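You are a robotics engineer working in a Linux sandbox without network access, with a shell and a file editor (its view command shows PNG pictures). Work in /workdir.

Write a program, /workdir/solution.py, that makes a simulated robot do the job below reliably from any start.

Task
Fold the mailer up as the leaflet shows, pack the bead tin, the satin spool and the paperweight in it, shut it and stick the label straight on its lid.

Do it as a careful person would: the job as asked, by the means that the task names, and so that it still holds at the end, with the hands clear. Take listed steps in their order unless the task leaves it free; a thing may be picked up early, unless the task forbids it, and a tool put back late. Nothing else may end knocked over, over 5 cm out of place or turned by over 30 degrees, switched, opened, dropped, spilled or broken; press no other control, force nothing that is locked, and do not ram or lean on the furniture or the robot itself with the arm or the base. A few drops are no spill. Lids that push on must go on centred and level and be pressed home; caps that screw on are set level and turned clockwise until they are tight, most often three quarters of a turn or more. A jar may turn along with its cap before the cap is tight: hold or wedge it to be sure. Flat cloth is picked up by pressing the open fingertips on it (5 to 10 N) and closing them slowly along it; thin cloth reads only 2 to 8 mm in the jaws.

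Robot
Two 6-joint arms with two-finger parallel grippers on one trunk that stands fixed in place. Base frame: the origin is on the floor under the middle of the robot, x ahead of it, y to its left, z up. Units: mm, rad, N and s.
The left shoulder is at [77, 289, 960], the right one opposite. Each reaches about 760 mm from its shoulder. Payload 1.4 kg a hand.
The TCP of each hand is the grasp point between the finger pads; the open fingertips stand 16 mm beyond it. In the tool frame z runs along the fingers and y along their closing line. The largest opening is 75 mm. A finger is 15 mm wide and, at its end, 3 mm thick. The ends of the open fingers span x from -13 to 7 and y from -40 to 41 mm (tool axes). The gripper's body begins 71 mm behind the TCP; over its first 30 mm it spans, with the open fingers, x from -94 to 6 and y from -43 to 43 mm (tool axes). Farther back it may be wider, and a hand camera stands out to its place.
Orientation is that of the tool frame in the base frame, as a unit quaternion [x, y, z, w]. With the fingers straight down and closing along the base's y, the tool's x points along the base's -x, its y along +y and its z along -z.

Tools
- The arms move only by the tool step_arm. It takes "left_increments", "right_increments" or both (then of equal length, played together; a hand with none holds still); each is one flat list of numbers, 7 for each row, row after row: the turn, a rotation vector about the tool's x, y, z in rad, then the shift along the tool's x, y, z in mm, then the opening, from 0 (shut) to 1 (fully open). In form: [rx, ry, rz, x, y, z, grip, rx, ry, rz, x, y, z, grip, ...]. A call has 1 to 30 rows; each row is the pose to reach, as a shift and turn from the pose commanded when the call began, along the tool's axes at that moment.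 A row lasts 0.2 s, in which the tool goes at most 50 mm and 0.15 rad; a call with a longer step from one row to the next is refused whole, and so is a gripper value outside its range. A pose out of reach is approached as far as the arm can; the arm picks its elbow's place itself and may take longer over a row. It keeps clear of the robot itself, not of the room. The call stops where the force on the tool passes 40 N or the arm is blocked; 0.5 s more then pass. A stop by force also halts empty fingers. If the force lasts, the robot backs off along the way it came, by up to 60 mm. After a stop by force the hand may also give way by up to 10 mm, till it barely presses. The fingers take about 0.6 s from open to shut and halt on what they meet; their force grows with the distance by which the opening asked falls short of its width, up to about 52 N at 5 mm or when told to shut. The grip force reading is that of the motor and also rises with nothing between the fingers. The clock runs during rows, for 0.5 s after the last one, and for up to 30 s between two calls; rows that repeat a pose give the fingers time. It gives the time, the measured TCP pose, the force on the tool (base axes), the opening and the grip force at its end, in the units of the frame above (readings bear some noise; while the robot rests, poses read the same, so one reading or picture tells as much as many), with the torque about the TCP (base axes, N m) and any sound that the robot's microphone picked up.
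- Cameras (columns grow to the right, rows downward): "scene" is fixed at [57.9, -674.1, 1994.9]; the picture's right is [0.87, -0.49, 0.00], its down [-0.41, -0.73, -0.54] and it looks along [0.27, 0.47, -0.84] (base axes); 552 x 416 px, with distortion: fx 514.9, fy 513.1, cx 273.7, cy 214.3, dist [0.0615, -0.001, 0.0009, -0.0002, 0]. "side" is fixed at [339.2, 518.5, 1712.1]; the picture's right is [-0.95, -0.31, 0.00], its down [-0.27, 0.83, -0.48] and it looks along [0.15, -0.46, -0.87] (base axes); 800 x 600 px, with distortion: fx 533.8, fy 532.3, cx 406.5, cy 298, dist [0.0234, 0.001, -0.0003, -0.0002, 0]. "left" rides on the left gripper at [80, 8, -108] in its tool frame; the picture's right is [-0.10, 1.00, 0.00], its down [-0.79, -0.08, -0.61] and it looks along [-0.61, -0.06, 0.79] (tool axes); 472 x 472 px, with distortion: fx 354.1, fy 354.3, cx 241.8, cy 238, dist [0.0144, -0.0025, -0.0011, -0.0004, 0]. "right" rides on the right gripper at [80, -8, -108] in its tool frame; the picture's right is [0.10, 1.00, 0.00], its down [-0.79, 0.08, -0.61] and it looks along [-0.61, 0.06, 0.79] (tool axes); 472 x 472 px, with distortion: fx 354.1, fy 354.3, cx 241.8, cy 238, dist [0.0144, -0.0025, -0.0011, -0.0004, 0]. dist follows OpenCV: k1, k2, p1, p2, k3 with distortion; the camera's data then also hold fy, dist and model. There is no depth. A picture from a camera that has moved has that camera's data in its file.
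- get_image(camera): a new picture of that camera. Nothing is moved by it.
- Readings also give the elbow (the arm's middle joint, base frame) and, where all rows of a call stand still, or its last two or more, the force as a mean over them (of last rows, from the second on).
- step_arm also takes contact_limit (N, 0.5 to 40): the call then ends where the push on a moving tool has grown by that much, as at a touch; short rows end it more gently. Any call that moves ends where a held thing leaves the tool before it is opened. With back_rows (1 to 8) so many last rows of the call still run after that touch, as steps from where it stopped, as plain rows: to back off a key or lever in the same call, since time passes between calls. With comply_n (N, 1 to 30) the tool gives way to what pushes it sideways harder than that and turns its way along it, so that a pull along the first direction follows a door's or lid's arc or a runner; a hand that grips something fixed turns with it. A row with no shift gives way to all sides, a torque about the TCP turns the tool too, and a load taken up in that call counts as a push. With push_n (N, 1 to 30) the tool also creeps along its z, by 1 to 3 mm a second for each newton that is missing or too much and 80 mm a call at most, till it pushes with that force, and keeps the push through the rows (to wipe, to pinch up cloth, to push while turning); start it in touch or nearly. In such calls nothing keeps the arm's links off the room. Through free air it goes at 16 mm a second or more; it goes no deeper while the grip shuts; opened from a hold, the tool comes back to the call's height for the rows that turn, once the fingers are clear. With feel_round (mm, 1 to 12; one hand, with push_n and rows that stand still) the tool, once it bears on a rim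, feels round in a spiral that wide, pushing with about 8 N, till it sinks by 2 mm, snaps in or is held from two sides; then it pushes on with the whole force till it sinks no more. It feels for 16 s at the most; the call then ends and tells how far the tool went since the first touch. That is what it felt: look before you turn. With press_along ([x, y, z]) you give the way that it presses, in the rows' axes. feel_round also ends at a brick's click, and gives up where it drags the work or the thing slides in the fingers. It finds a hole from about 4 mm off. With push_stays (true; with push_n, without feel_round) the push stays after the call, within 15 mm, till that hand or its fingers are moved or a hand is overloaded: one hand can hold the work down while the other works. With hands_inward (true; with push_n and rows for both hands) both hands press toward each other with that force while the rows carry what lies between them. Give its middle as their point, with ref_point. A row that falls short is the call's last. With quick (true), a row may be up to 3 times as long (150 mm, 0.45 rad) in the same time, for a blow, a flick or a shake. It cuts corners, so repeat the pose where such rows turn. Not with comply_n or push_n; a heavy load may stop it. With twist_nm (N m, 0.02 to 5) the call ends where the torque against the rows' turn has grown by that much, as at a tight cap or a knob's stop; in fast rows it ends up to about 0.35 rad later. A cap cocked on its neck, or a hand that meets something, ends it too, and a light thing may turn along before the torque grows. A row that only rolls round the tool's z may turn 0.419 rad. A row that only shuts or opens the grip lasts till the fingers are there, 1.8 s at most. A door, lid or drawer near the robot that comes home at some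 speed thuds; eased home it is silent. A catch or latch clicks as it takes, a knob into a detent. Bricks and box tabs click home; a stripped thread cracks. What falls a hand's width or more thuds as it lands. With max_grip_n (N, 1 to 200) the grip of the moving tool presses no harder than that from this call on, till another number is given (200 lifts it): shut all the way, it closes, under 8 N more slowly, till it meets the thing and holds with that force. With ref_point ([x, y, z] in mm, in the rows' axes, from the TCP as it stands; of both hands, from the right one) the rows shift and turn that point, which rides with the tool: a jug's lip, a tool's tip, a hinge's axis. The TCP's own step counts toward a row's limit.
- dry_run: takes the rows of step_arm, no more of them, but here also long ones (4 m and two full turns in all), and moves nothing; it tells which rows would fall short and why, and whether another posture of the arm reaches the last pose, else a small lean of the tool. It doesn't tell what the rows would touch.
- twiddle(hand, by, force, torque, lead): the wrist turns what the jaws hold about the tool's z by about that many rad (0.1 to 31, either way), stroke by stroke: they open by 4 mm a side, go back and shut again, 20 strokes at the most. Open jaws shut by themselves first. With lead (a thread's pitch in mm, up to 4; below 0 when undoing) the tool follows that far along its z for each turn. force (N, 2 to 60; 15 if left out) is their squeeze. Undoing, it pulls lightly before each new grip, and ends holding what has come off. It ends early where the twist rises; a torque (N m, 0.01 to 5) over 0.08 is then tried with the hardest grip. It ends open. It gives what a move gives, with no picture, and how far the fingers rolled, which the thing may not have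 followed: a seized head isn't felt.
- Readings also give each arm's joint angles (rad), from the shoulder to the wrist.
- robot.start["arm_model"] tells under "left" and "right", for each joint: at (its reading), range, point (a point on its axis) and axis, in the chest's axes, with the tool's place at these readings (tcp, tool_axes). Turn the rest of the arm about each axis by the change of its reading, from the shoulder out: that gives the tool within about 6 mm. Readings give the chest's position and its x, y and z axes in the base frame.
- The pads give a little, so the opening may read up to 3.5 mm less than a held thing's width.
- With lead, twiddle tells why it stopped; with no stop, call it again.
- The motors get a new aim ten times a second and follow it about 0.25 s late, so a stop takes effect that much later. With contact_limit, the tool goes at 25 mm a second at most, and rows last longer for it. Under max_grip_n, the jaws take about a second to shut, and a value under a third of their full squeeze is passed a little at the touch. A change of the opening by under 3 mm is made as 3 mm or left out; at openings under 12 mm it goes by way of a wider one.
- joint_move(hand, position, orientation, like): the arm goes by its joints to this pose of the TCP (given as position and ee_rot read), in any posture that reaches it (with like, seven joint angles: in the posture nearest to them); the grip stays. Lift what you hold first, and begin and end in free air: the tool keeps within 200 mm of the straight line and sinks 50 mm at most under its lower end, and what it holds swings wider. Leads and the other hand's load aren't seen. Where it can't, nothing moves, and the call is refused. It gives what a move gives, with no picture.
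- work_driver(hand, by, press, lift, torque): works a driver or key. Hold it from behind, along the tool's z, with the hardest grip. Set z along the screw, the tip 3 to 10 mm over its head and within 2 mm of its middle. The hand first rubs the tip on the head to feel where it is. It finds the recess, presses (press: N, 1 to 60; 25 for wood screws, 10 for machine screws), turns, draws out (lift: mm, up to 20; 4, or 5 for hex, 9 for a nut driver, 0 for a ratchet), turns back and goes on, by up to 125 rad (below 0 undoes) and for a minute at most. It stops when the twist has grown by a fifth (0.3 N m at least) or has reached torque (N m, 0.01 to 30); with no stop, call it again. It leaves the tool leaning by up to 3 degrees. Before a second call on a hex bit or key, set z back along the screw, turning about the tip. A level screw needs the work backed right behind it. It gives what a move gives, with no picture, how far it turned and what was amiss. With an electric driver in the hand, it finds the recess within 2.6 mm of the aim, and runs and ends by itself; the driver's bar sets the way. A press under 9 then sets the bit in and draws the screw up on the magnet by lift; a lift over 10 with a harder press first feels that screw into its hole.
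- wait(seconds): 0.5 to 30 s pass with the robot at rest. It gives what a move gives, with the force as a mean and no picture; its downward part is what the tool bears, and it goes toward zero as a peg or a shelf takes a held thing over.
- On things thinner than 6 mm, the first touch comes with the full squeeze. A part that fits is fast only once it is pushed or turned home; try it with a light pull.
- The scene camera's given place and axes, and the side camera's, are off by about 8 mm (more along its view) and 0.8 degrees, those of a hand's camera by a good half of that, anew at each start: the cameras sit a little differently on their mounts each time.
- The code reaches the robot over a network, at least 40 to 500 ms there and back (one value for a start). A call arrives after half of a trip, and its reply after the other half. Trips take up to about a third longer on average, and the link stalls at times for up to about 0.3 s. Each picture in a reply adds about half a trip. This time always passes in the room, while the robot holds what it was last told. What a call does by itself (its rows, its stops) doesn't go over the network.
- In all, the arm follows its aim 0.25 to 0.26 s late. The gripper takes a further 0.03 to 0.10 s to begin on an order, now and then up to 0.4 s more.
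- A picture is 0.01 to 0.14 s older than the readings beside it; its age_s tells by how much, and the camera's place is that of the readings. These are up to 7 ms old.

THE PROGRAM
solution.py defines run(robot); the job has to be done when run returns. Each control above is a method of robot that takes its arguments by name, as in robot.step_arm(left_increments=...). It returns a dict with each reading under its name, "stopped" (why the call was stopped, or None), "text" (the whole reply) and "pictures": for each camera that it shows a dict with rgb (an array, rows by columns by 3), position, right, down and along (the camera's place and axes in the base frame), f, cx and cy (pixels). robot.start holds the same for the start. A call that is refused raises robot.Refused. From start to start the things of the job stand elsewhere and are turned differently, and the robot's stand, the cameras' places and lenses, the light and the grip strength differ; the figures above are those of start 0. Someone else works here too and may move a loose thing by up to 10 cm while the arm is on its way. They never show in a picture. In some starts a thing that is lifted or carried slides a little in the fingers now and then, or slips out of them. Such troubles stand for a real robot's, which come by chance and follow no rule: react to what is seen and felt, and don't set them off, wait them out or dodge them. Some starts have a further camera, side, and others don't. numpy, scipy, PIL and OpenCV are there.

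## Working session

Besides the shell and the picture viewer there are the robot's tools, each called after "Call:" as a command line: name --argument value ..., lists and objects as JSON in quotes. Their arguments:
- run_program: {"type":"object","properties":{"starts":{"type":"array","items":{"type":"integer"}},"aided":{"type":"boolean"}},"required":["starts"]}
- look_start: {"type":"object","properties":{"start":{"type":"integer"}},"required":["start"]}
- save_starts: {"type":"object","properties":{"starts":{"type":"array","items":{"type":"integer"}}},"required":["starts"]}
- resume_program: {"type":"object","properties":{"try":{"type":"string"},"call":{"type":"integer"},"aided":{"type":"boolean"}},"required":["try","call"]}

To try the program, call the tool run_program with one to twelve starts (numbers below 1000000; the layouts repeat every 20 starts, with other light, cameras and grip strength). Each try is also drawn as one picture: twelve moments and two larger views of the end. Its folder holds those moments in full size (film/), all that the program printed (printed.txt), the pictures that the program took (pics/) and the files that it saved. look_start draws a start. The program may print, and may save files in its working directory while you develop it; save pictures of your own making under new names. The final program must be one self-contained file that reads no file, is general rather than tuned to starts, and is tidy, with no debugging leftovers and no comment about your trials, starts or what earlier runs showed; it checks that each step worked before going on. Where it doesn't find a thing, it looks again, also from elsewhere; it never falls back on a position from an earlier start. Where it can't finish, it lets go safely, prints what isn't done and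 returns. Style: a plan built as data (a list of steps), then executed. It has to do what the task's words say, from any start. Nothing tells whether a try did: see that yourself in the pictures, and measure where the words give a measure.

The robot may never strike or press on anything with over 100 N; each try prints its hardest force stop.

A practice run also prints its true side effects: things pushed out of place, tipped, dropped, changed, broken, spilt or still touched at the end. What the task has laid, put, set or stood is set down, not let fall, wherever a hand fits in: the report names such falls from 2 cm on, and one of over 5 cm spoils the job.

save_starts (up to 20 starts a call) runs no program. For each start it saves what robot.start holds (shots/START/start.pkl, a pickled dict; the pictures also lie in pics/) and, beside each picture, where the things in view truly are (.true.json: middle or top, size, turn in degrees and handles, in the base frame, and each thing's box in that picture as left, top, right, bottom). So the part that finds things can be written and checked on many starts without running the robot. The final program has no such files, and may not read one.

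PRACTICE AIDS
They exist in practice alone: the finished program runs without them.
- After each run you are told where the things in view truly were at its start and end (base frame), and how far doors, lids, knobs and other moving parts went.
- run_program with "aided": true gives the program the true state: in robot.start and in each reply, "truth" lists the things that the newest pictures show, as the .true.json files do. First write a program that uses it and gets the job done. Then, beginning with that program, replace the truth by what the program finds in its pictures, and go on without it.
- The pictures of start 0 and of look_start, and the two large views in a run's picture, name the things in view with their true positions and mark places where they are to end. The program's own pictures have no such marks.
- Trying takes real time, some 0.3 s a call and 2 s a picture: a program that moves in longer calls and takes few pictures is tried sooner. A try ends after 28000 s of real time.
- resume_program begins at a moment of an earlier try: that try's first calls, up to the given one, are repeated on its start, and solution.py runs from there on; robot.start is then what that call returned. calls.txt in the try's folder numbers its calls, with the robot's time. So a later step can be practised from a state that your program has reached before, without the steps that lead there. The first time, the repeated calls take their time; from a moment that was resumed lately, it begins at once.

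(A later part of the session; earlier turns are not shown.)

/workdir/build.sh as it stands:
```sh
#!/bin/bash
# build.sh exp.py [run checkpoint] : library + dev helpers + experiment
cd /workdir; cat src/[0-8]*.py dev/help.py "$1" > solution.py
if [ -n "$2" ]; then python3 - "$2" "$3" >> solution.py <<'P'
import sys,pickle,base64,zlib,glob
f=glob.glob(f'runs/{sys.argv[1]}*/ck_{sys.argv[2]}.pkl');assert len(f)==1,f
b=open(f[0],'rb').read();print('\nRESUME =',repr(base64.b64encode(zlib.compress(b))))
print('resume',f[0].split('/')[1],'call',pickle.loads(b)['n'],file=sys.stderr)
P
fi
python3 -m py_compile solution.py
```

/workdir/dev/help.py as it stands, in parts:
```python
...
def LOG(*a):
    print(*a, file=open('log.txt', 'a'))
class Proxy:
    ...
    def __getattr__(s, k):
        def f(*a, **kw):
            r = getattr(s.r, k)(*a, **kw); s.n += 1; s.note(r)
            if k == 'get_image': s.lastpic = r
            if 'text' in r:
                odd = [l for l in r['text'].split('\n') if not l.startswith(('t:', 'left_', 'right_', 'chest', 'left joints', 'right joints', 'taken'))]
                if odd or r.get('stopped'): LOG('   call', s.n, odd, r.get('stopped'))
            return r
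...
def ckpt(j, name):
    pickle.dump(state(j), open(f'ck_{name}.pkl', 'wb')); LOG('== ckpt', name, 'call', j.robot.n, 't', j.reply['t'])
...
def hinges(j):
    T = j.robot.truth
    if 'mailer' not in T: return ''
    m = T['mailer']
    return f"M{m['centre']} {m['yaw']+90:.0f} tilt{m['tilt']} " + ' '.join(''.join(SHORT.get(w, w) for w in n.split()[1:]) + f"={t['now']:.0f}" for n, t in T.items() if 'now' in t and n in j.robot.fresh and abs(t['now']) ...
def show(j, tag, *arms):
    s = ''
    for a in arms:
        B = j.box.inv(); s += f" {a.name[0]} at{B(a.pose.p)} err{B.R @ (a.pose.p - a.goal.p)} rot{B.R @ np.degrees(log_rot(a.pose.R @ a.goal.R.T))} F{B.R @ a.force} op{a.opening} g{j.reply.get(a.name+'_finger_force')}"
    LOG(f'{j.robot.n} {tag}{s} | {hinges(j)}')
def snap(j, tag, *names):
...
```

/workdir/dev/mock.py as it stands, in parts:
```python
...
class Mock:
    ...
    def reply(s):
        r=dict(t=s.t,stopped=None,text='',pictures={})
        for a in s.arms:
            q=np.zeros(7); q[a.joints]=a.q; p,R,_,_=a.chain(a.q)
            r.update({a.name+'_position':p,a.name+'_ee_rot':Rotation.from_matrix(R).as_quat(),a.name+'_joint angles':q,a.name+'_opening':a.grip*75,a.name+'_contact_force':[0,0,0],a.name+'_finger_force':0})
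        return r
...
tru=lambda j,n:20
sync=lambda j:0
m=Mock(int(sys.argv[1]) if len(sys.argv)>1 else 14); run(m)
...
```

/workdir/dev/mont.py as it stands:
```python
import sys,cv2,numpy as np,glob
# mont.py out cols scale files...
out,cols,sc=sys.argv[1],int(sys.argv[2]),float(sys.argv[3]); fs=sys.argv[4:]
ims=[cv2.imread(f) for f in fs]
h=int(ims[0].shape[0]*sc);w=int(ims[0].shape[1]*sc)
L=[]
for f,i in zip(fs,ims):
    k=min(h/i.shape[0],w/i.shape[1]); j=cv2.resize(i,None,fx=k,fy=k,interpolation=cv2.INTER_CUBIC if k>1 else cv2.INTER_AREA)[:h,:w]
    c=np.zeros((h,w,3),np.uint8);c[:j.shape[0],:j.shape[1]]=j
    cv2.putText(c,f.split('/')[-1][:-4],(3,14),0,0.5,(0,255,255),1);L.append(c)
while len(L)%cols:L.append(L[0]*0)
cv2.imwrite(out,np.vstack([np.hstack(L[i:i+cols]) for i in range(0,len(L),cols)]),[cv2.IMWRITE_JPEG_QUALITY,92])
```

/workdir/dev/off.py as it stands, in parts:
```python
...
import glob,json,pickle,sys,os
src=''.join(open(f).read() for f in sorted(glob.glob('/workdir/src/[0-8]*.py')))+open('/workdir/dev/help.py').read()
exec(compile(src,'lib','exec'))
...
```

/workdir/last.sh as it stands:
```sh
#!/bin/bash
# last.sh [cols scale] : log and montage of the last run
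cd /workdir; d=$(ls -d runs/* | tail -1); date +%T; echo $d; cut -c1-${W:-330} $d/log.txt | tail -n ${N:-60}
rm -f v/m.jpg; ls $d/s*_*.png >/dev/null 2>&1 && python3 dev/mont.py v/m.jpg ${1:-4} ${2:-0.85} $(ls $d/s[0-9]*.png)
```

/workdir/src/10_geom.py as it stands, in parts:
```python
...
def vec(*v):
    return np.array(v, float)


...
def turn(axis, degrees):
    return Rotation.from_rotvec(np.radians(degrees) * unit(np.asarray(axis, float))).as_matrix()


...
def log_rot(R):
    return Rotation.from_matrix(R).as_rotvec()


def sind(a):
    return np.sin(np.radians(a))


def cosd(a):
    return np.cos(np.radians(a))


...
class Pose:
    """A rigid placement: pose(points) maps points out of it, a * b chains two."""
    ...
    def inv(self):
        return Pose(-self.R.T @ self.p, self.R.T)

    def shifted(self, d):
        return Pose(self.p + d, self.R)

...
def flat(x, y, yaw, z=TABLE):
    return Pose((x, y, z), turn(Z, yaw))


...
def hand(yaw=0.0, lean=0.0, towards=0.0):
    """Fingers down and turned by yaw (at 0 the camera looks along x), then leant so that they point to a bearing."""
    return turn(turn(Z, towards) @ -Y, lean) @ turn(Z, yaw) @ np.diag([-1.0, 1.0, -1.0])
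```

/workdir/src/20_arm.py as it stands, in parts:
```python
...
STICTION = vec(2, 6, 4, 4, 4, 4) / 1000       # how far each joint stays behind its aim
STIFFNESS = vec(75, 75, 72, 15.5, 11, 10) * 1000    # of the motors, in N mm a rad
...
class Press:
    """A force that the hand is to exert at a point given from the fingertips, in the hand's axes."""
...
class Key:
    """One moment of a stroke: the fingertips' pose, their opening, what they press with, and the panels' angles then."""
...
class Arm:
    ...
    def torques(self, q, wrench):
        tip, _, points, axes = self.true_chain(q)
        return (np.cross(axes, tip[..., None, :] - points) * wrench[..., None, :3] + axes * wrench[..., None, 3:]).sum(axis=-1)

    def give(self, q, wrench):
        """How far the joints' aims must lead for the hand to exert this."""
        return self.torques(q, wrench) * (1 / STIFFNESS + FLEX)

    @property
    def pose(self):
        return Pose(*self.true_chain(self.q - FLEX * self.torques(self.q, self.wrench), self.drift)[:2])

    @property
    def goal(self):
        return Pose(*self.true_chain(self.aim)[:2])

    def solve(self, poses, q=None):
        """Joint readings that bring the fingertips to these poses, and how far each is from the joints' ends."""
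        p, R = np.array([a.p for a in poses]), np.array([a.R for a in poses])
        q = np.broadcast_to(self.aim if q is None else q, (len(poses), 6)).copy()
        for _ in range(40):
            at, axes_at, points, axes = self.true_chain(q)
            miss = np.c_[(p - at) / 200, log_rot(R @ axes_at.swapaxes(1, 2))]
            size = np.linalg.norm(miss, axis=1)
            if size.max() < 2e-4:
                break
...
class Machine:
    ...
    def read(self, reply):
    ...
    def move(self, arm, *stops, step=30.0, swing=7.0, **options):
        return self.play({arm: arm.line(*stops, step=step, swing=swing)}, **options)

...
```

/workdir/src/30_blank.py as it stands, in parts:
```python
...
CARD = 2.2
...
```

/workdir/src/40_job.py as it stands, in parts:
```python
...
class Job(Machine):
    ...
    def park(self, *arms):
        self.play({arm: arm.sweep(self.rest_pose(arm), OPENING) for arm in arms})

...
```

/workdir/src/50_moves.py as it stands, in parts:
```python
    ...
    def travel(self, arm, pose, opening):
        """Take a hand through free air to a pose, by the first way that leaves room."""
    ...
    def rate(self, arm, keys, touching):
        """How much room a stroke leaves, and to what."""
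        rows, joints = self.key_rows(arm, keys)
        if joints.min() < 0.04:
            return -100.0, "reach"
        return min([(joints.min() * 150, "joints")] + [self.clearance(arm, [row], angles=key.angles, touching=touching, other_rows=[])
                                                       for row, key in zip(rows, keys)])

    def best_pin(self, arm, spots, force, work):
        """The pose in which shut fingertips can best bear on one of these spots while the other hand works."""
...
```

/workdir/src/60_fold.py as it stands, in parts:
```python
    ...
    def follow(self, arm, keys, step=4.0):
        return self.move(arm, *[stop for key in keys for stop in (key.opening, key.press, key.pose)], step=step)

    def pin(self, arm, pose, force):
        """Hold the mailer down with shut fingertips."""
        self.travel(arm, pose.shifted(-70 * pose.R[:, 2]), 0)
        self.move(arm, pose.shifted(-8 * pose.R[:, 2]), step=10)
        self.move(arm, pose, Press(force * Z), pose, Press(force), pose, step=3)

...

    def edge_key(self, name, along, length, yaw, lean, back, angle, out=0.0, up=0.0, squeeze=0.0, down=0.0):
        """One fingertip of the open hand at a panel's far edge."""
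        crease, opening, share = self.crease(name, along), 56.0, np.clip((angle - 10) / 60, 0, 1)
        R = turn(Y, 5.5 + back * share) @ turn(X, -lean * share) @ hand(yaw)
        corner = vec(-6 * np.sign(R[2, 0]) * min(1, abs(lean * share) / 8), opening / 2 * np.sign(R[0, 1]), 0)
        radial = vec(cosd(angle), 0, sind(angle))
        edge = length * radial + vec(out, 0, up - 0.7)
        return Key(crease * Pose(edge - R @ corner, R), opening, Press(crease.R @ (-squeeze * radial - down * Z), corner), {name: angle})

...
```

View /workdir/runs/028_start14/film.png

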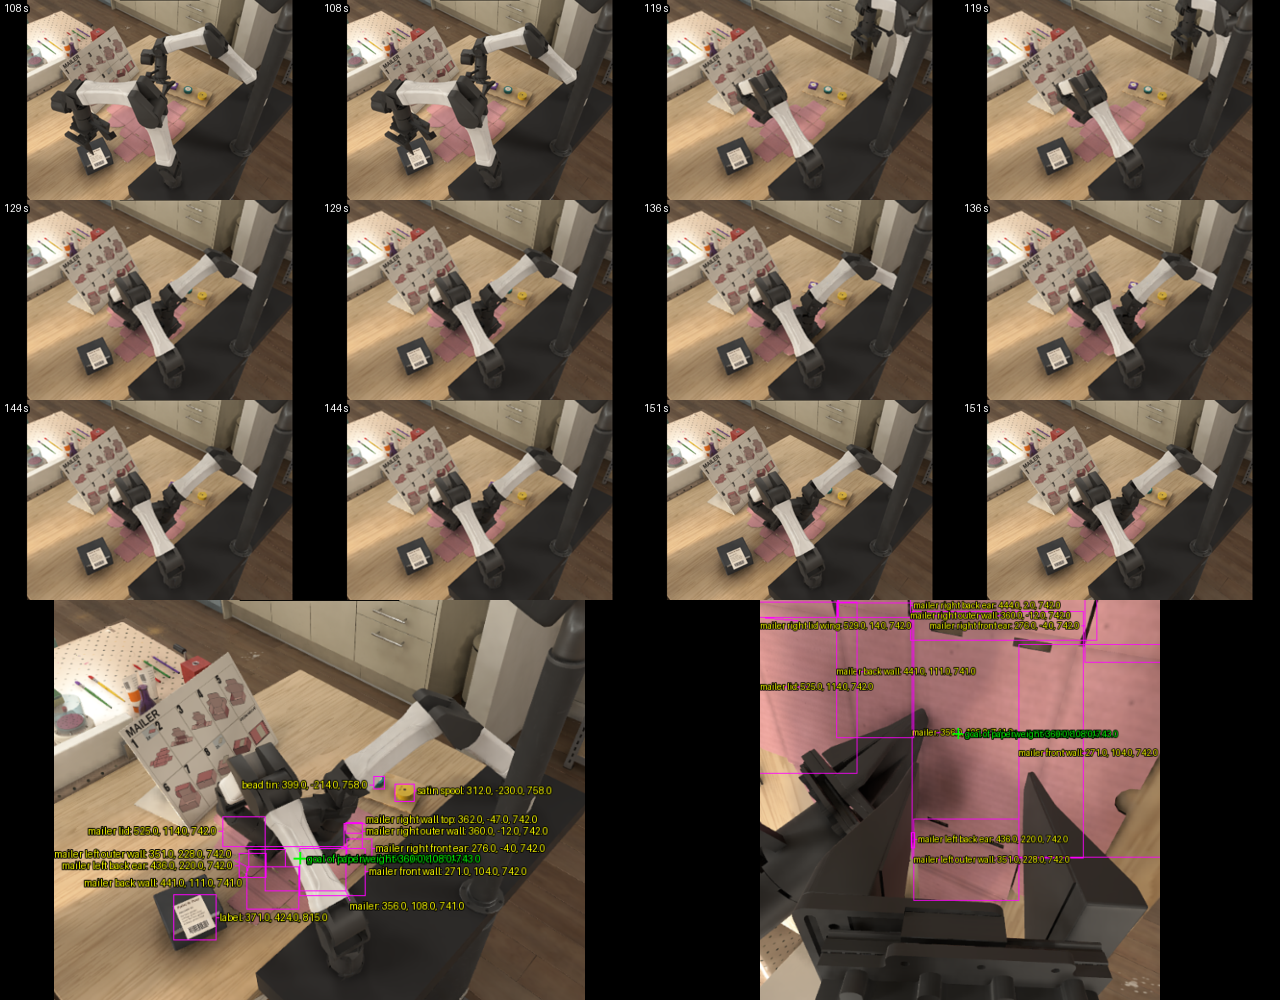

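```bash
cd /workdir && python3 - <<'E'
p='/workdir/src/60_fold.py'; s=open(p).read()
i=s.index('    def edge_key'); s=s[:i]+'''    def edge_key(self, name, along, length, yaw, lean, back, angle, out=0.0, up=0.0, squeeze=0.0, down=0.0, lift=0.0):
        """One fingertip of the open hand at a panel's far edge."""
        crease, opening, share = self.crease(name, along), 24.0, np.clip((angle - 10) / 60, 0, 1)
        R = turn(Y, back) @ turn(X, -lean * share) @ hand(yaw)
        corner = vec(-6 * np.sign(R[2, 0]) * min(1, abs(lean * share) / 8), opening / 2 * np.sign(R[0, 1]), 0)
        radial = vec(cosd(angle), 0, sind(angle))
        edge = length * radial + vec(out, 0, up - CARD / 2 + 2.7 * sind(back))
        force = lift * np.cross(radial, Y) - squeeze * radial - down * Z
        return Key(crease * Pose(edge - R @ corner, R), opening, Press(crease.R @ force, corner), {name: angle})
'''
open(p,'w').write(s)
p='/workdir/dev/help.py'; s=open(p).read()
s=s.replace("odd = [l for l in r['text'].split('\\n') if not","odd = [l for l in r['text'].split('\\n') if l and not")
s=s.replace("""f"={t['now']:.0f}" for""","""f"={t['now']:.1f}" for""")
open(p,'w').write(s)
E
cat > dev/e4.py <<'E'
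from functools import partial
def experiment(j):
    L,R=j.arms
    along=35
    key=partial(j.edge_key,'front wall',along,63.4,-90,0,17)
    work=[key(a,0,0,np.interp(a,(0,20,70),(10,10,6))) for a in (0,20,40,60)]
    LOG(j.rate(R,work,('front wall',)))
    F=j.box.R@vec(-4,0,-15)
    room,pose=j.best_pin(L,[(-20,-along),(-5,-along),(10,-along)],F,work)
    j.pin(L,pose,F); show(j,'hold',L)
    j.travel(R, key(0, 4, 40).pose, 24)
    j.follow(R, [key(0, 4, 8)], step=10); show(j,'above',R)
    j.follow(R, [key(0, 4), key(0, 4, 0, 0, 3)]); show(j,'land',R)
    j.follow(R, [key(0, 0, 0, 10, 3)]*2); show(j,'edge',R); snap(j,'e','right'); ckpt(j,'edge')
    j.follow(R, [key(0, 0, 0, 10, 1)]); show(j,'edge',R)
    for a in (2,5,8,12,16,20,25,30,40,50,60):
        j.follow(R, [key(a, 0, 0, np.interp(a,(0,20,70),(10,10,6)), 0, 1)]); show(j,f'a{a}',R)
        if a in (8,20,40): snap(j,'e','right')
    j.follow(R, [key(60), key(55,20,10)], step=8); show(j,'free',R)
E
./build.sh dev/e4.py 025_start14 cal && time python3 dev/mock.py && grep -v "^[0-9]" /tmp/mock/log.txt | cut -c1-200
```

```text
mock t 30 ok
(np.float64(43.72616650155942), 'stand')
   pin left (-5, -35) yaw -90 (36, 225) (19, 'other arm')
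   travel left 71 floor 0
   travel right -11 other arm 3
== ckpt edge call 72 t 17.900000000000002resume 025_start14 call 64

real	0m1.977s
user	0m1.953s
sys	0m0.097s
```

```bash
cd /workdir && python3 - <<'E'
p='dev/e4.py'; s=open(p).read()
s=s.replace("""    j.pin(L,pose,F); show(j,'hold',L)
    j.travel(R, key(0, 4, 40).pose, 24)
    j.follow(R, [key(0, 4, 8)], step=10); show(j,'above',R)
""","""    j.travel(R, key(0, 4, 40).pose, 24)
    j.follow(R, [key(0, 4, 8)], step=10); show(j,'above',R)
    j.pin(L,pose,F); show(j,'hold',L)
""")
open(p,'w').write(s)
E
./build.sh dev/e4.py 025_start14 cal && time python3 dev/mock.py && grep -v "^[0-9]" /tmp/mock/log.txt | cut -c1-200
```

```text
mock t 31 ok
(np.float64(43.72616650155942), 'stand')
   pin left (-5, -35) yaw -90 (36, 225) (19, 'other arm')
   travel right 2 stand 3
   travel left 62 other arm 0
== ckpt edge call 72 t 18.3resume 025_start14 call 64

real	0m1.469s
user	0m1.613s
sys	0m0.054s
```

Call:
resume_program --try "025_start14" --call 64 --aided true

```text
start 14: the program ran to its end; ended at 120 s after 1 calls; force stops 0; side effects: none; picture: runs/029_start14/film.png
truly, at the start (base frame, mm): mailer middle [356.0, 108.0, 741.0], turned -88.0 degrees; bead tin middle [399.0, -214.0, 758.0], turned -74.0 degrees; mailer inside top [360.0, 108.0, 743.0], turned -88.0 degrees; satin spool middle [312.0, -230.0, 758.0], turned -74.0 degrees; paperweight middle [482.0, -185.0, 758.0], turned -68.0 degrees; label middle [371.0, 424.0, 815.0], turned -107.0 degrees; mailer left outer wall middle [352.0, 228.0, 741.0], turned to -0.0 degrees (shut 90.0, open 0.0); mailer left wall top middle [350.0, 263.0, 741.0], turned to 0.0 degrees (shut 90.0, open 0.0); mailer left front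 ear middle [268.0, 213.0, 741.0], turned to -0.0 degrees (shut 90.0, open 0.0); mailer left back ear middle [436.0, 220.0, 741.0], turned to 0.0 degrees (shut 90.0, open 0.0); mailer front wall middle [271.0, 105.0, 741.0], turned to 0.0 degrees (shut 90.0, open 0.0); mailer left inner wall middle [349.0, 297.0, 741.0], turned to 0.0 degrees (shut 90.0, open 0.0); mailer back wall middle [442.0, 111.0, 741.0], turned to -0.0 degrees (shut 90.0, open 0.0); mailer left lid wing middle [522.0, 215.0, 741.0], turned to 0.0 degrees (shut 90.0, open 0.0); mailer lid middle [526.0, 115.0, 741.0], turned to -0.0 degrees (shut 90.0, open 0.0); mailer right outer wall middle [361.0, -12.0, 741.0], turned to -0.0 degrees (shut 90.0, open 0.0)
truly, at the end (base frame, mm): mailer middle [356.0, 108.0, 741.0], turned -88.0 degrees; bead tin middle [399.0, -214.0, 758.0], turned -74.0 degrees; mailer inside top [360.0, 108.0, 743.0], turned -88.0 degrees; satin spool middle [312.0, -230.0, 758.0], turned -74.0 degrees; paperweight middle [482.0, -185.0, 758.0], turned -68.0 degrees; label middle [371.0, 424.0, 815.0], turned -107.0 degrees; mailer front wall middle [271.0, 105.0, 741.0], turned to 0.0 degrees (shut 90.0, open 0.0); mailer right front ear middle [277.0, -4.0, 741.0], turned to -0.0 degrees (shut 90.0, open 0.0); mailer right outer wall middle [361.0, -12.0, 741.0], turned to -0.0 degrees (shut 90.0, open 0.0); mailer left front ear middle [268.0, 213.0, 741.0], turned to -0.0 degrees (shut 90.0, open 0.0); mailer right wall top middle [362.0, -47.0, 741.0], turned to 0.0 degrees (shut 90.0, open 0.0); mailer right inner wall middle [364.0, -81.0, 741.0], turned to 0.0 degrees (shut 90.0, open 0.0); mailer left outer wall middle [352.0, 228.0, 741.0], turned to -0.0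 degrees (shut 90.0, open 0.0); mailer back wall middle [442.0, 111.0, 741.0], turned to -0.0 degrees (shut 90.0, open 0.0); label feeder middle [408.0, 412.0, 777.0], turned -107.0 degrees; mailer right back ear middle [445.0, 3.0, 741.0], turned to 0.0 degrees (shut 90.0, open 0.0)
truly, parts that move: mailer left outer wall turns from 90 (shut) to 0 (open) degrees: -0 at the start, -0 to -0 on the way, -0 at the end; mailer left wall top turns from 90 (shut) to 0 (open) degrees: 0 at the start, 0 to 0 on the way, 0 at the end; mailer left front ear turns from 90 (shut) to 0 (open) degrees: -0 at the start, -0 to -0 on the way, -0 at the end; mailer left back ear turns from 90 (shut) to 0 (open) degrees: 0 at the start, 0 to 0 on the way, 0 at the end; mailer front wall turns from 90 (shut) to 0 (open) degrees: 0 at the start, 0 to 0 on the way, 0 at the end; mailer left inner wall turns from 90 (shut) to 0 (open) degrees: 0 at the start, 0 to 0 on the way, 0 at the end; mailer back wall turns from 90 (shut) to 0 (open) degrees: -0 at the start, -0 to -0 on the way, -0 at the end; mailer left lid wing turns from 90 (shut) to 0 (open) degrees: 0 at the start, 0 to 0 on the way, 0 at the end
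EXC
```

```bash
cd /workdir && N=32 W=200 ./last.sh 4 0.8
```

```text
00:18:57
runs/029_start14
(np.float64(43.72616650155942), 'stand')
   pin left (-5, -35) yaw -90 (36, 225) (19, 'other arm')
   travel right 2 stand 3
   call 65 ["right hand out of reach, approached as far as the arm can: row 24 (row 24: the arm would meet the robot's body; short by 7.0 mm and 0.0 rad)"] None
Traceback (most recent call last):
  File "solution.py", line 852, in run
    experiment(j)
    ~~~~~~~~~~^^^
  File "solution.py", line 873, in experiment
    j.travel(R, key(0, 4, 40).pose, 24)
    ~~~~~~~~^^^^^^^^^^^^^^^^^^^^^^^^^^^
  File "solution.py", line 717, in travel
    self.play({arm: best[2]})
    ~~~~~~~~~^^^^^^^^^^^^^^^^
  File "solution.py", line 367, in play
    raise Failed(f"the arm stopped short: {self.reply['stopped'] or 'out of reach'}")
<run_path>.Failed: the arm stopped short: out of reach
```

```bash
cd /workdir && cat >> src/60_fold.py <<'E'

    def slide(self, arm, target):
        """Slide the flat blank over the table under two fingertips."""
        grip = Pose((0, 0, CARD), hand())
        start = self.box * grip
        self.travel(arm, start.shifted(50 * Z), 70)
        self.move(arm, start.shifted(8 * Z), step=10)
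        self.move(arm, start, Press(-7 * Z), start, start, target * grip, target * grip, step=6, swing=2)
        self.move(arm, Press(), target * grip, (target * grip).shifted(50 * Z), step=8)
        self.box = target
E
cat > dev/e4.py <<'E'
from functools import partial
def experiment(j):
    L,R=j.arms
    if j.robot.n<66:
        sync(j); T=j.off*flat(400,88,0); j.slide(L,T); show(j,'slid',L); sync(j); LOG((T.inv()*j.box).p,(T.inv()*j.box).yaw); j.park(L); ckpt(j,'slid')
    along=35
    key=partial(j.edge_key,'front wall',along,63.4,-90,0,17)
    work=[key(a,0,0,np.interp(a,(0,20,70),(10,10,6))) for a in (0,20,40,60)]
    LOG(j.rate(R,work,('front wall',)))
    F=j.box.R@vec(-4,0,-15)
    room,pose=j.best_pin(L,[(-20,-along),(-5,-along),(10,-along)],F,work)
    j.travel(R, key(0, 4, 40).pose, 24)
    j.follow(R, [key(0, 4, 8)], step=10); show(j,'above',R)
    j.pin(L,pose,F); show(j,'hold',L)
    j.follow(R, [key(0, 4), key(0, 4, 0, 0, 3)]); show(j,'land',R)
    j.follow(R, [key(0, 0, 0, 10, 3)]*2); show(j,'edge',R); snap(j,'e','right'); ckpt(j,'edge')
    j.follow(R, [key(0, 0, 0, 10, 1)]); show(j,'edge',R)
    for a in (2,5,8,12,16,20,25,30,40,50,60):
        j.follow(R, [key(a, 0, 0, np.interp(a,(0,20,70),(10,10,6)), 0, 1)]); show(j,f'a{a}',R)
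        if a in (8,20,40): snap(j,'e','right')
    j.follow(R, [key(60), key(55,20,10)], step=8); show(j,'free',R)
E
./build.sh dev/e4.py 025_start14 cal && sed -i 's/^sync=lambda j:0/def sync(j): j.off=Pose()/' dev/mock.py && time python3 dev/mock.py && grep -v "^[0-9]" /tmp/mock/log.txt | cut -c1-200
```

```text
mock t 44 ok
   travel left 66 floor 0
[0. 0. 0.] 0.0
== ckpt slid call 69 t 14.100000000000001
(np.float64(47.97744043809983), 'floor')
   pin left (-5, -35) yaw 90 (36, 225) (10, 'other arm')
   travel right 54 front wall 0
   travel left 67 floor 0
== ckpt edge call 77 t 31.800000000000004resume 025_start14 call 64

real	0m1.865s
user	0m1.869s
sys	0m0.102s
```

Call:
resume_program --try "025_start14" --call 64 --aided true

```text
start 14: the program ran to its end; ended at 161 s after 29 calls; force stops 0; side effects: order box is still touched; picture: runs/030_start14/film.png
truly, at the start (base frame, mm): mailer middle [356.0, 108.0, 741.0], turned -88.0 degrees; bead tin middle [399.0, -214.0, 758.0], turned -74.0 degrees; mailer inside top [360.0, 108.0, 743.0], turned -88.0 degrees; satin spool middle [312.0, -230.0, 758.0], turned -74.0 degrees; paperweight middle [482.0, -185.0, 758.0], turned -68.0 degrees; label middle [371.0, 424.0, 815.0], turned -107.0 degrees; mailer left outer wall middle [352.0, 228.0, 741.0], turned to -0.0 degrees (shut 90.0, open 0.0); mailer left wall top middle [350.0, 263.0, 741.0], turned to 0.0 degrees (shut 90.0, open 0.0); mailer left front ear middle [268.0, 213.0, 741.0], turned to -0.0 degrees (shut 90.0, open 0.0); mailer left back ear middle [436.0, 220.0, 741.0], turned to 0.0 degrees (shut 90.0, open 0.0); mailer front wall middle [271.0, 105.0, 741.0], turned to 0.0 degrees (shut 90.0, open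 0.0); mailer left inner wall middle [349.0, 297.0, 741.0], turned to 0.0 degrees (shut 90.0, open 0.0); mailer back wall middle [442.0, 111.0, 741.0], turned to -0.0 degrees (shut 90.0, open 0.0); mailer left lid wing middle [522.0, 215.0, 741.0], turned to 0.0 degrees (shut 90.0, open 0.0); mailer lid middle [526.0, 115.0, 741.0], turned to -0.0 degrees (shut 90.0, open 0.0); mailer right outer wall middle [361.0, -12.0, 741.0], turned to -0.0 degrees (shut 90.0, open 0.0)
truly, at the end (base frame, mm): mailer middle [369.0, 100.0, 741.0], turned -86.0 degrees; bead tin middle [399.0, -214.0, 758.0], turned -74.0 degrees; mailer inside top [373.0, 100.0, 743.0], turned -86.0 degrees; satin spool middle [312.0, -230.0, 758.0], turned -74.0 degrees; paperweight middle [482.0, -185.0, 758.0], turned -68.0 degrees; label middle [371.0, 424.0, 815.0], turned -107.0 degrees; mailer back wall middle [454.0, 105.0, 741.0], turned to 0.0 degrees (shut 90.0, open 0.0); mailer front wall middle [284.0, 94.0, 742.0], turned to 0.0 degrees (shut 90.0, open 0.0); mailer right outer wall middle [377.0, -20.0, 741.0], turned to 0.0 degrees (shut 90.0, open 0.0); mailer right front ear middle [292.0, -14.0, 742.0], turned to 0.0 degrees (shut 90.0, open 0.0); mailer right back ear middle [460.0, -4.0, 742.0], turned to 0.1 degrees (shut 90.0, open 0.0); mailer right wall top middle [379.0, -55.0, 742.0], turned to 0.0 degrees (shut 90.0, open 0.0); mailer left outer wall middle [361.0, 219.0, 742.0], turned to 0.0 degrees (shut 90.0, open 0.0); mailer left back ear middle [446.0, 214.0, 742.0], turned to 0.1 degrees (shut 90.0, open 0.0); mailer lid middle [538.0, 110.0, 742.0], turned to -0.0 degrees (shut 90.0, open 0.0); mailer right inner wall middle [381.0, -89.0, 742.0], turned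 to 0.0 degrees (shut 90.0, open 0.0)
truly, parts that move: mailer left outer wall turns from 90 (shut) to 0 (open) degrees: -0 at the start, -0 to -0 on the way, 0 at the end; mailer left wall top turns from 90 (shut) to 0 (open) degrees: 0 at the start, 0 to 0 on the way, -0 at the end; mailer left front ear turns from 90 (shut) to 0 (open) degrees: -0 at the start, -0 to -0 on the way, 0 at the end; mailer left back ear turns from 90 (shut) to 0 (open) degrees: 0 at the start, 0 to 0.1 on the way, 0.1 at the end; mailer front wall turns from 90 (shut) to 0 (open) degrees: 0 at the start, 0 to 10.7 on the way, 0 at the end; mailer left inner wall turns from 90 (shut) to 0 (open) degrees: 0 at the start, 0 to 0 on the way, -0 at the end; mailer back wall turns from 90 (shut) to 0 (open) degrees: -0 at the start, -0 to -0 on the way, 0 at the end; mailer left lid wing turns from 90 (shut) to 0 (open) degrees: 0 at the start, 0 to 0.1 on the way, 0.1 at the end
```

```bash
cd /workdir && N=34 W=200 ./last.sh 4 0.8
```

```text
00:21:09
runs/030_start14
   travel left 66 floor 0
68 slid l at[-1.6 -1.8 50.7] err[-1.6 -1.8 -1.5] rot[-0.4  0.6 -0.6] F[-0.6  0.8 -1.9] op69.9 g0.0 | M[369.0, 100.0, 742.0] 4 tilt0 
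[-31.  12.   0.] 3.9999999999959988
== ckpt slid call 69 t 128.3
(np.float64(47.977871434992295), 'floor')
   pin left (10, -35) yaw 60 (18, 225) (19, 'other arm')
   travel right 15 stand 0
71 above r at[-109.4  -34.7   13.5] err[0.6 0.3 1.2] rot[ 0.1 -0.2  0.2] F[ 1.9  4.6 -1.5] op23.7 g0.1 | M[369.0, 100.0, 742.0] 4 tilt0 
   travel left 78 other arm 0
74 hold l at[ 12.8 -32.4   7.2] err[2.8 2.6 3. ] rot[ 0.2 -0.5  0.3] F[ 5.1  2.4 18.3] op0.0 g40.6 | M[369.0, 100.0, 741.0] 4 tilt0 
75 land r at[-110.6  -35.6    4.5] err[-0.6 -0.6  0.2] rot[-0.  -0.   0.2] F[-0.2  0.8  4.6] op23.7 g0.0 | M[369.0, 100.0, 741.0] 4 tilt0 
76 edge r at[-107.5  -37.9    4.1] err[-1.6 -2.9 -0.2] rot[-0.9  0.1  0.2] F[-10.   -2.5   5.3] op24.6 g4.6 | M[369.0, 100.0, 741.0] 4 tilt0 
77 snap e | M[369.0, 100.0, 741.0] 4 tilt0 
== ckpt edge call 77 t 146.9
78 edge r at[-107.5  -38.1    4.2] err[-1.6 -3.  -0.1] rot[-1.1  0.6  0.2] F[-11.7  -2.4  -0.2] op24.6 g4.7 | M[369.0, 100.0, 741.0] 4 tilt0 
79 a2 r at[-107.8  -38.5    6.1] err[-2.  -3.5 -0.4] rot[-1.2  0.5  0.2] F[-10.9  -5.1  -1.2] op24.6 g3.9 | M[369.0, 100.0, 741.0] 4 tilt0 fw=2.6
80 a5 r at[-107.6  -38.4    7.1] err[-1.9 -3.4 -2.7] rot[-1.1  0.6  0.1] F[-9.7  1.7 -1.7] op24.6 g4.9 | M[369.0, 100.0, 741.0] 4 tilt0 fw=3.1
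81 a8 r at[-107.6  -38.2   10.3] err[-2.3 -3.2 -2.8] rot[-0.8  0.8  0.1] F[-9.1  2.1 -1.3] op24.6 g4.4 | M[369.0, 100.0, 741.0] 4 tilt0 fw=6.0
82 snap e | M[369.0, 100.0, 741.0] 4 tilt0 fw=6.0
83 a12 r at[-107.2  -38.    13.1] err[-2.6 -3.  -4.4] rot[-0.8  0.7  0.2] F[-8.5  2.4 -1.8] op24.6 g4.5 | M[369.0, 100.0, 741.0] 4 tilt0 fw=8.4
84 a16 r at[-106.7  -38.1   14.7] err[-3.2 -3.1 -7.1] rot[-0.6  1.1  0. ] F[-9.4  1.  -2.8] op24.6 g4.5 | M[369.0, 100.0, 741.0] 4 tilt0 fw=9.6
85 a20 r at[-106.6  -37.9   15.8] err[ -4.5  -2.9 -10.2] rot[-0.6  1.4 -0.1] F[-9.6  0.7 -2.3] op24.6 g4.4 | M[369.0, 100.0, 741.0] 4 tilt0 fw=10.6
86 snap e | M[369.0, 100.0, 741.0] 4 tilt0 fw=10.7
87 a25 r at[-68.6 -45.4  30. ] err[ 31.4 -10.4  -1.1] rot[-1.1 -4.8 -1.7] F[-2.7 -6.2 -0.4] op23.7 g0.1 | M[369.0, 100.0, 741.0] 4 tilt0 
88 a30 r at[-62.4 -39.6  40.5] err[35.  -4.6  4.5] rot[-0.3 -6.1 -1.3] F[-2.  -5.3  0. ] op23.7 g0.1 | M[369.0, 100.0, 741.0] 4 tilt0 
89 a40 r at[-64.4 -40.5  43.2] err[26.7 -5.5 -1.9] rot[-0.5 -4.5 -0.9] F[-0.3 -0.2 -1.2] op23.7 g0.1 | M[369.0, 100.0, 741.0] 4 tilt0 
90 snap e | M[369.0, 100.0, 741.0] 4 tilt0 
91 a50 r at[-64.5 -40.3  47.7] err[18.8 -5.3 -5.2] rot[-0.8 -3.1 -0.7] F[-2.1 -1.5 -0.7] op23.7 g0.1 | M[369.0, 100.0, 741.0] 4 tilt0 
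92 a60 r at[-61.9 -39.2  52.2] err[12.4 -4.2 -7. ] rot[-0.6 -2.1 -0.5] F[ 0.2 -0.1  0.2] op23.7 g0.1 | M[369.0, 100.0, 741.0] 4 tilt0 
93 free r at[-98.4 -36.3  63.8] err[ 0.5 -1.2 -2.4] rot[-0.   0.2  0.1] F[ 2.8  4.3 -0.8] op23.7 g0.1 | M[369.0, 100.0, 741.0] 4 tilt0 
```

View /workdir/v/m.jpg

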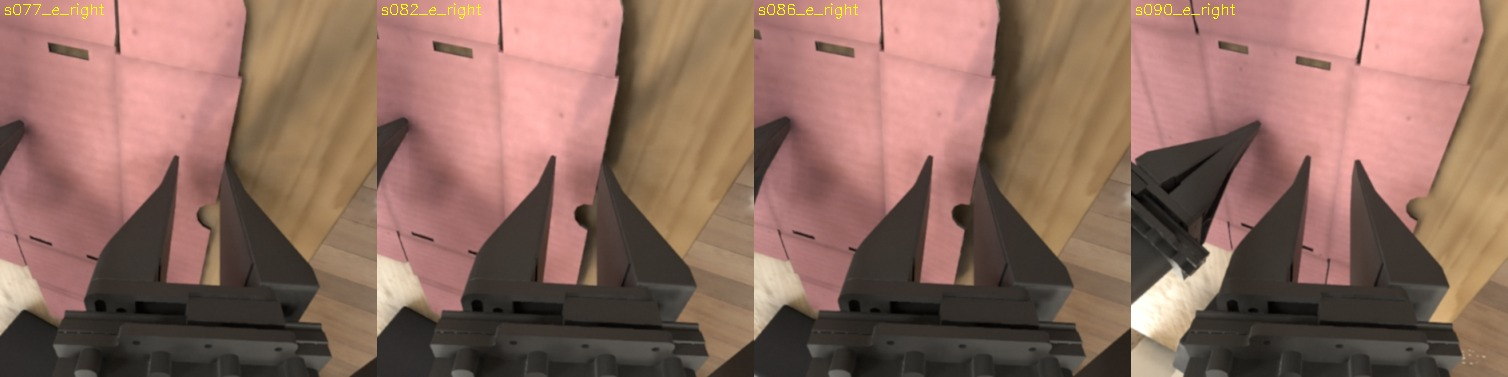

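```bash
cd /workdir && cat > dev/e4.py <<'E'
from functools import partial
def experiment(j):
    L,R=j.arms
    along=35
    key=partial(j.edge_key,'front wall',along,63.4,-90,0,17)
    j.move(L,Press(j.box.R@vec(-8,0,-17)),L.goal,L.goal)
    j.follow(R, [key(0, 0, 0, 17, 3)]*2); show(j,'edge',R)
    for a in (3,6,9,12,15,18,21,24,28,32,36,40):
        j.follow(R, [key(a, 0, 0, 17, 0, min(3.5,.25*a))]); show(j,f'a{a}',R)
        if tru(j,'front wall')<.5 and a>5: break
    else:
        for a in (35,30,25,20,15):
            j.follow(R, [key(a, 0, 0, 10, 0, 0)]); show(j,f'a{a}',R)
    j.follow(R, [key(a), key(a,20,10)], step=8); show(j,'free',R)
    j.move(L,Press(j.box.R@vec(0,0,-17)),L.goal,L.goal)
    # friction of the tip on card and on the table
    for (x,y) in ((-10,-190),(-90,-200)):
        P=j.box*Pose((x,y,2.2 if x>-50 else 0),hand(0))
        j.travel(R,P.shifted(30*Z),0); j.move(R,P,Press(-4*Z),P,P,step=5); show(j,'press',R)
        for f in (1.5,3,4.5,6,7.5):
            j.move(R,Press(j.box.R@vec(0,f,-4)),P,P); show(j,f'f{f}',R)
        j.move(R,Press(),P.shifted(30*Z))
E
./build.sh dev/e4.py 030_start14 edge && time python3 dev/mock.py && grep -v "^[0-9]" /tmp/mock/log.txt | cut -c1-200
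```

```text
mock t 47 ok
   travel right 3 other arm 3
   travel right 31 stand 0resume 030_start14 call 77

real	0m1.999s
user	0m1.948s
sys	0m0.113s
```

Call:
resume_program --try "030_start14" --call 77 --aided true

```text
start 14: the program ran to its end; ended at 171 s after 22 calls; force stops 0; side effects: order box is still touched; picture: runs/031_start14/film.png
truly, at the start (base frame, mm): mailer middle [356.0, 108.0, 741.0], turned -88.0 degrees; bead tin middle [399.0, -214.0, 758.0], turned -74.0 degrees; mailer inside top [360.0, 108.0, 743.0], turned -88.0 degrees; satin spool middle [312.0, -230.0, 758.0], turned -74.0 degrees; paperweight middle [482.0, -185.0, 758.0], turned -68.0 degrees; label middle [371.0, 424.0, 815.0], turned -107.0 degrees; mailer left outer wall middle [352.0, 228.0, 741.0], turned to -0.0 degrees (shut 90.0, open 0.0); mailer left wall top middle [350.0, 263.0, 741.0], turned to 0.0 degrees (shut 90.0, open 0.0); mailer left front ear middle [268.0, 213.0, 741.0], turned to -0.0 degrees (shut 90.0, open 0.0); mailer left back ear middle [436.0, 220.0, 741.0], turned to 0.0 degrees (shut 90.0, open 0.0); mailer front wall middle [271.0, 105.0, 741.0], turned to 0.0 degrees (shut 90.0, open 0.0); mailer left inner wall middle [349.0, 297.0, 741.0], turned to 0.0 degrees (shut 90.0, open 0.0); mailer back wall middle [442.0, 111.0, 741.0], turned to -0.0 degrees (shut 90.0, open 0.0); mailer left lid wing middle [522.0, 215.0, 741.0], turned to 0.0 degrees (shut 90.0, open 0.0); mailer lid middle [526.0, 115.0, 741.0], turned to -0.0 degrees (shut 90.0, open 0.0); mailer right outer wall middle [361.0, -12.0, 741.0], turned to -0.0 degrees (shut 90.0, open 0.0)
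truly, at the end (base frame, mm): mailer middle [370.0, 99.0, 741.0], turned -86.0 degrees; bead tin middle [399.0, -214.0, 758.0], turned -74.0 degrees; mailer inside top [374.0, 99.0, 743.0], turned -86.0 degrees; satin spool middle [312.0, -230.0, 758.0], turned -74.0 degrees; paperweight middle [482.0, -185.0, 758.0], turned -68.0 degrees; label middle [371.0, 424.0, 815.0], turned -107.0 degrees; mailer back wall middle [455.0, 105.0, 741.0], turned to 0.0 degrees (shut 90.0, open 0.0); mailer right outer wall middle [379.0, -21.0, 741.0], turned to 0.0 degrees (shut 90.0, open 0.0); mailer front wall middle [285.0, 93.0, 745.0], turned to 6.7 degrees (shut 90.0, open 0.0); mailer right back ear middle [462.0, -3.0, 742.0], turned to 0.1 degrees (shut 90.0, open 0.0); mailer right front ear middle [294.0, -16.0, 745.0], turned to 0.0 degrees (shut 90.0, open 0.0); mailer right wall top middle [382.0, -56.0, 742.0], turned to 0.0 degrees (shut 90.0, open 0.0); mailer left outer wall middle [361.0, 219.0, 742.0], turned to 0.0 degrees (shut 90.0, open 0.0); mailer left back ear middle [446.0, 214.0, 742.0], turned to 0.1 degrees (shut 90.0, open 0.0); mailer lid middle [539.0, 111.0, 742.0], turned to -0.0 degrees (shut 90.0, open 0.0); mailer right inner wall middle [384.0, -90.0, 742.0], turned to 0.0 degrees (shut 90.0, open 0.0)
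truly, parts that move: mailer left outer wall turns from 90 (shut) to 0 (open) degrees: -0 at the start, -0 to -0 on the way, 0 at the end; mailer left wall top turns from 90 (shut) to 0 (open) degrees: 0 at the start, 0 to 0 on the way, -0 at the end; mailer left front ear turns from 90 (shut) to 0 (open) degrees: -0 at the start, -0 to -0 on the way, 0 at the end; mailer left back ear turns from 90 (shut) to 0 (open) degrees: 0 at the start, 0 to 0.1 on the way, 0.1 at the end; mailer front wall turns from 90 (shut) to 0 (open) degrees: 0 at the start, 0 to 23.7 on the way, 6.7 at the end; mailer left inner wall turns from 90 (shut) to 0 (open) degrees: 0 at the start, 0 to 0 on the way, -0 at the end; mailer back wall turns from 90 (shut) to 0 (open) degrees: -0 at the start, -0 to -0 on the way, 0 at the end; mailer left lid wing turns from 90 (shut) to 0 (open) degrees: 0 at the start, 0 to 0.1 on the way, 0.1 at the end
EXC
```

```bash
cd /workdir && N=36 W=170 ./last.sh 4 0.8
```

```text
00:23:28
runs/031_start14
79 edge r at[-108.5  -39.4    3.8] err[-2.5 -4.4 -0.5] rot[-1.1  0.7  0.1] F[-17.1   0.8   1.2] op25.3 g8.2 | M[369.0, 100.0, 741.0] 4 tilt0 
80 a3 r at[-108.3  -40.9    5.5] err[-2.5 -5.9 -2.2] rot[-1.6  1.   0. ] F[-19.9  -3.7  -1.9] op25.3 g8.0 | M[369.0, 99.0, 741.0] 4 tilt0 fw=2.3
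81 a6 r at[-108.   -40.5   10.9] err[-2.4 -5.5  0. ] rot[-1.3  1.1  0.2] F[-15.1   3.8  -1.9] op25.1 g7.5 | M[370.0, 99.0, 741.0] 4 tilt0 fw=6.8
82 a9 r at[-107.5  -40.6   13.8] err[-2.4 -5.6 -0.4] rot[-1.3  1.   0.1] F[-15.4   2.2  -1.4] op25.1 g7.5 | M[370.0, 99.0, 741.0] 4 tilt0 fw=9.7
83 a12 r at[-107.   -40.7   16.4] err[-2.5 -5.7 -1. ] rot[-1.2  1.   0.1] F[-15.1   0.7  -1.7] op25.1 g7.1 | M[370.0, 99.0, 741.0] 4 tilt0 fw=12.1
84 a15 r at[-106.2  -41.1   18.1] err[-2.4 -6.1 -2.6] rot[-1.2  1.   0.1] F[-15.3   0.5  -0.5] op25.3 g7.3 | M[370.0, 99.0, 741.0] 4 tilt0 fw=13.9
85 a18 r at[-105.5  -41.1   21. ] err[-2.7 -6.1 -2.8] rot[-1.6  1.2 -0.1] F[-15.8   0.8  -1.4] op25.1 g7.0 | M[370.0, 99.0, 741.0] 4 tilt0 fw=16.5
86 a21 r at[-104.9  -40.9   22.2] err[-3.1 -5.9 -4.8] rot[-1.3  1.4  0. ] F[-14.4   5.   -0.8] op25.1 g7.1 | M[370.0, 99.0, 741.0] 4 tilt0 fw=17.2
87 a24 r at[-104.7  -41.    22.4] err[-4.3 -6.  -7.7] rot[-1.3  1.4  0. ] F[-15.4   2.   -1.1] op25.1 g7.4 | M[370.0, 99.0, 741.0] 4 tilt0 fw=17.3
88 a28 r at[-103.8  -40.7   24.4] err[-5.3 -5.7 -9.7] rot[-1.1  1.9 -0.3] F[-14.4   2.    0.8] op25.1 g6.9 | M[370.0, 99.0, 741.0] 4 tilt0 fw=19.2
89 a32 r at[-102.9  -40.6   26.4] err[ -6.6  -5.6 -11.5] rot[-1.2  2.3  0.1] F[-14.    4.4  -0.7] op25.1 g7.6 | M[370.0, 99.0, 741.0] 4 tilt0 fw=21.2
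90 a36 r at[-102.1  -40.4   27.8] err[ -8.3  -5.4 -13.8] rot[-1.1  2.9  0. ] F[-14.9   0.6   1.1] op25.1 g6.2 | M[370.0, 99.0, 741.0] 4 tilt0 fw=22.5
91 a40 r at[-101.4  -40.3   29.3] err[-10.3  -5.3 -15.7] rot[-1.   3.3  0.1] F[-13.1   2.6   1.2] op25.1 g6.5 | M[370.0, 99.0, 741.0] 4 tilt0 fw=23.7
92 a35 r at[-75.3 -40.4  34. ] err[19.2 -5.4 -6.7] rot[-0.3 -2.9 -2. ] F[ 1.6  4.1 -2. ] op23.7 g0.1 | M[370.0, 99.0, 741.0] 4 tilt0 fw=6.7
93 a30 r at[-65.9 -39.9  34.6] err[31.5 -4.9 -1.4] rot[-0.2 -5.2 -1.7] F[0.3 1.2 1. ] op23.7 g0.0 | M[370.0, 99.0, 741.0] 4 tilt0 fw=6.7
94 a25 r at[-63.6 -39.8  34.5] err[36.4 -4.7  3.4] rot[-0.1 -6.3 -1.8] F[ 1.4  3.3 -0.4] op23.7 g0.0 | M[370.0, 99.0, 741.0] 4 tilt0 fw=6.7
95 a20 r at[-62.6 -39.5  33.3] err[39.5 -4.5  7.3] rot[-0.  -7.1 -1.8] F[ 0.4 -0.   0.9] op23.7 g0.0 | M[370.0, 99.0, 741.0] 4 tilt0 fw=6.7
96 a15 r at[-62.1 -38.5  32.2] err[41.7 -3.5 11.5] rot[ 0.2 -7.6 -1.7] F[ 0.3 -0.3  0.4] op23.7 g0.1 | M[370.0, 99.0, 741.0] 4 tilt0 fw=6.7
97 free r at[-122.2  -36.8   30.9] err[ 1.6 -1.8  0.1] rot[-0.4 -0.2 -0.1] F[ 0.3  1.9 -1.7] op23.7 g0.1 | M[370.0, 99.0, 741.0] 4 tilt0 fw=6.7
   travel right 3 other arm 3
   call 99 ['right hand out of reach, approached as far as the arm can: row 12 (row 12: the arm would meet the other arm; short by 29.0 mm and 0.087 rad)'] None
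Traceback (most recent call last):
  File "solution.py", line 862, in run
    experiment(j)
    ~~~~~~~~~~^^^
  File "solution.py", line 892, in experiment
    j.travel(R,P.shifted(30*Z),0); j.move(R,P,Press(-4*Z),P,P,step=5); show(j,'press',R)
    ~~~~~~~~^^^^^^^^^^^^^^^^^^^^^
  File "solution.py", line 717, in travel
    self.play({arm: best[2]})
    ~~~~~~~~~^^^^^^^^^^^^^^^^
  File "solution.py", line 367, in play
    raise Failed(f"the arm stopped short: {self.reply['stopped'] or 'out of reach'}")
<run_path>.Failed: the arm stopped short: out of reach
```

```bash
cd /workdir && python3 - <<'E'
p='/workdir/src/20_arm.py'; s=open(p).read()
s=s.replace('''    @property
    def goal(self):''','''    @property
    def felt(self):
        """The force that the fingertips exert, from how far the joints are behind their aims."""
        torques = (self.aim + self.give(self.aim, self.wrench) - self.q) * STIFFNESS
        levers = self.torques(self.q, np.eye(6)[:3]).T
        weights = 1 / (STICTION * STIFFNESS + 0.1 * np.abs(torques))
        return np.linalg.lstsq(levers * weights[:, None], torques * weights, rcond=None)[0]

    @property
    def goal(self):''')
open(p,'w').write(s)
p='/workdir/dev/help.py'; s=open(p).read()
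s=s.replace(" rot{B.R @ np.degrees(log_rot(a.pose.R @ a.goal.R.T))} F{B.R @ a.force} op{a.opening} g{j.reply.get(a.name+'_finger_force')}"," felt{B.R @ a.felt} op{a.opening}")
s=s.replace("""    return f"M{m['centre']} {m['yaw']+90:.0f} tilt{m['tilt']} " +""","""    return "M%.0f,%.0f,%.0f" % tuple(m['centre']) + f" {m['yaw']+90:.0f} t{m['tilt']} " +""")
open(p,'w').write(s)
E
cat > dev/e4.py <<'E'
from functools import partial
def experiment(j):
    L,R=j.arms
    along=35; back=17
    def key(a,T,out=0,depth=7):
        crease=j.crease('front wall',along); Rr=turn(Y,back)@hand(-90)
        corner=vec(0,12*np.sign(Rr[0,1]),0); n=vec(-cosd(back),0,sind(back))
        rad=vec(cosd(a),0,sind(a)); tan=np.cross(rad,Y); edge=63.4*rad-tan*CARD/2
        if a<90-back: p=edge+Rr[:,2]*depth; f=n*T/max(.5,n@tan)
        else: p=edge-rad*depth; f=T*tan
        p=p+out*X; p[2]=max(p[2],0)
        return Key(crease*Pose(p-Rr@corner,Rr),24,Press(crease.R@f,corner),{'front wall':a})
    j.move(L,Press(j.box.R@vec(-8,0,-17)),L.goal,L.goal)
    k=partial(j.edge_key,'front wall',along,63.4,-90,0,17)
    j.follow(R, [k(0, 0, 0, 17, 3)]*2)
    j.follow(R, [k(a, 0, 0, 17, 0, min(5,.35*a)) for a in range(2,29,2)]); show(j,'up',R)
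    j.follow(R, [k(a, 0, 0, 15, 0, 0) for a in (22,16,10,7)]); show(j,'down',R)
    j.follow(R, [k(7,0,0,0),k(7,5),key(7,0,6)]); show(j,'under',R)
    j.move(L,Press(j.box.R@vec(-3,0,-14)),L.goal,L.goal); ckpt(j,'under')
    a0=7
    for peak,rest in ((40,15),(70,40),(95,60),(112,75),(125,85)):
        j.follow(R, [key(a,np.clip((a-a0)*.17,0,3)) for a in np.arange(a0,peak+1,3)]+[key(peak,3)]); show(j,f'peak{peak}',R)
        j.follow(R, [key(a,np.clip(3-(peak-a)*.17,0,3)) for a in np.linspace(peak,rest,8)]); show(j,'rest',R)
        a0=rest
    snap(j,'w','side','right')
E
./build.sh dev/e4.py 030_start14 edge && time python3 dev/mock.py && grep -v "^[0-9]" /tmp/mock/log.txt | cut -c1-200
```

```text
mock t 47 ok
== ckpt under call 83 t 10.4resume 030_start14 call 77

real	0m1.729s
user	0m1.693s
sys	0m0.123s
```

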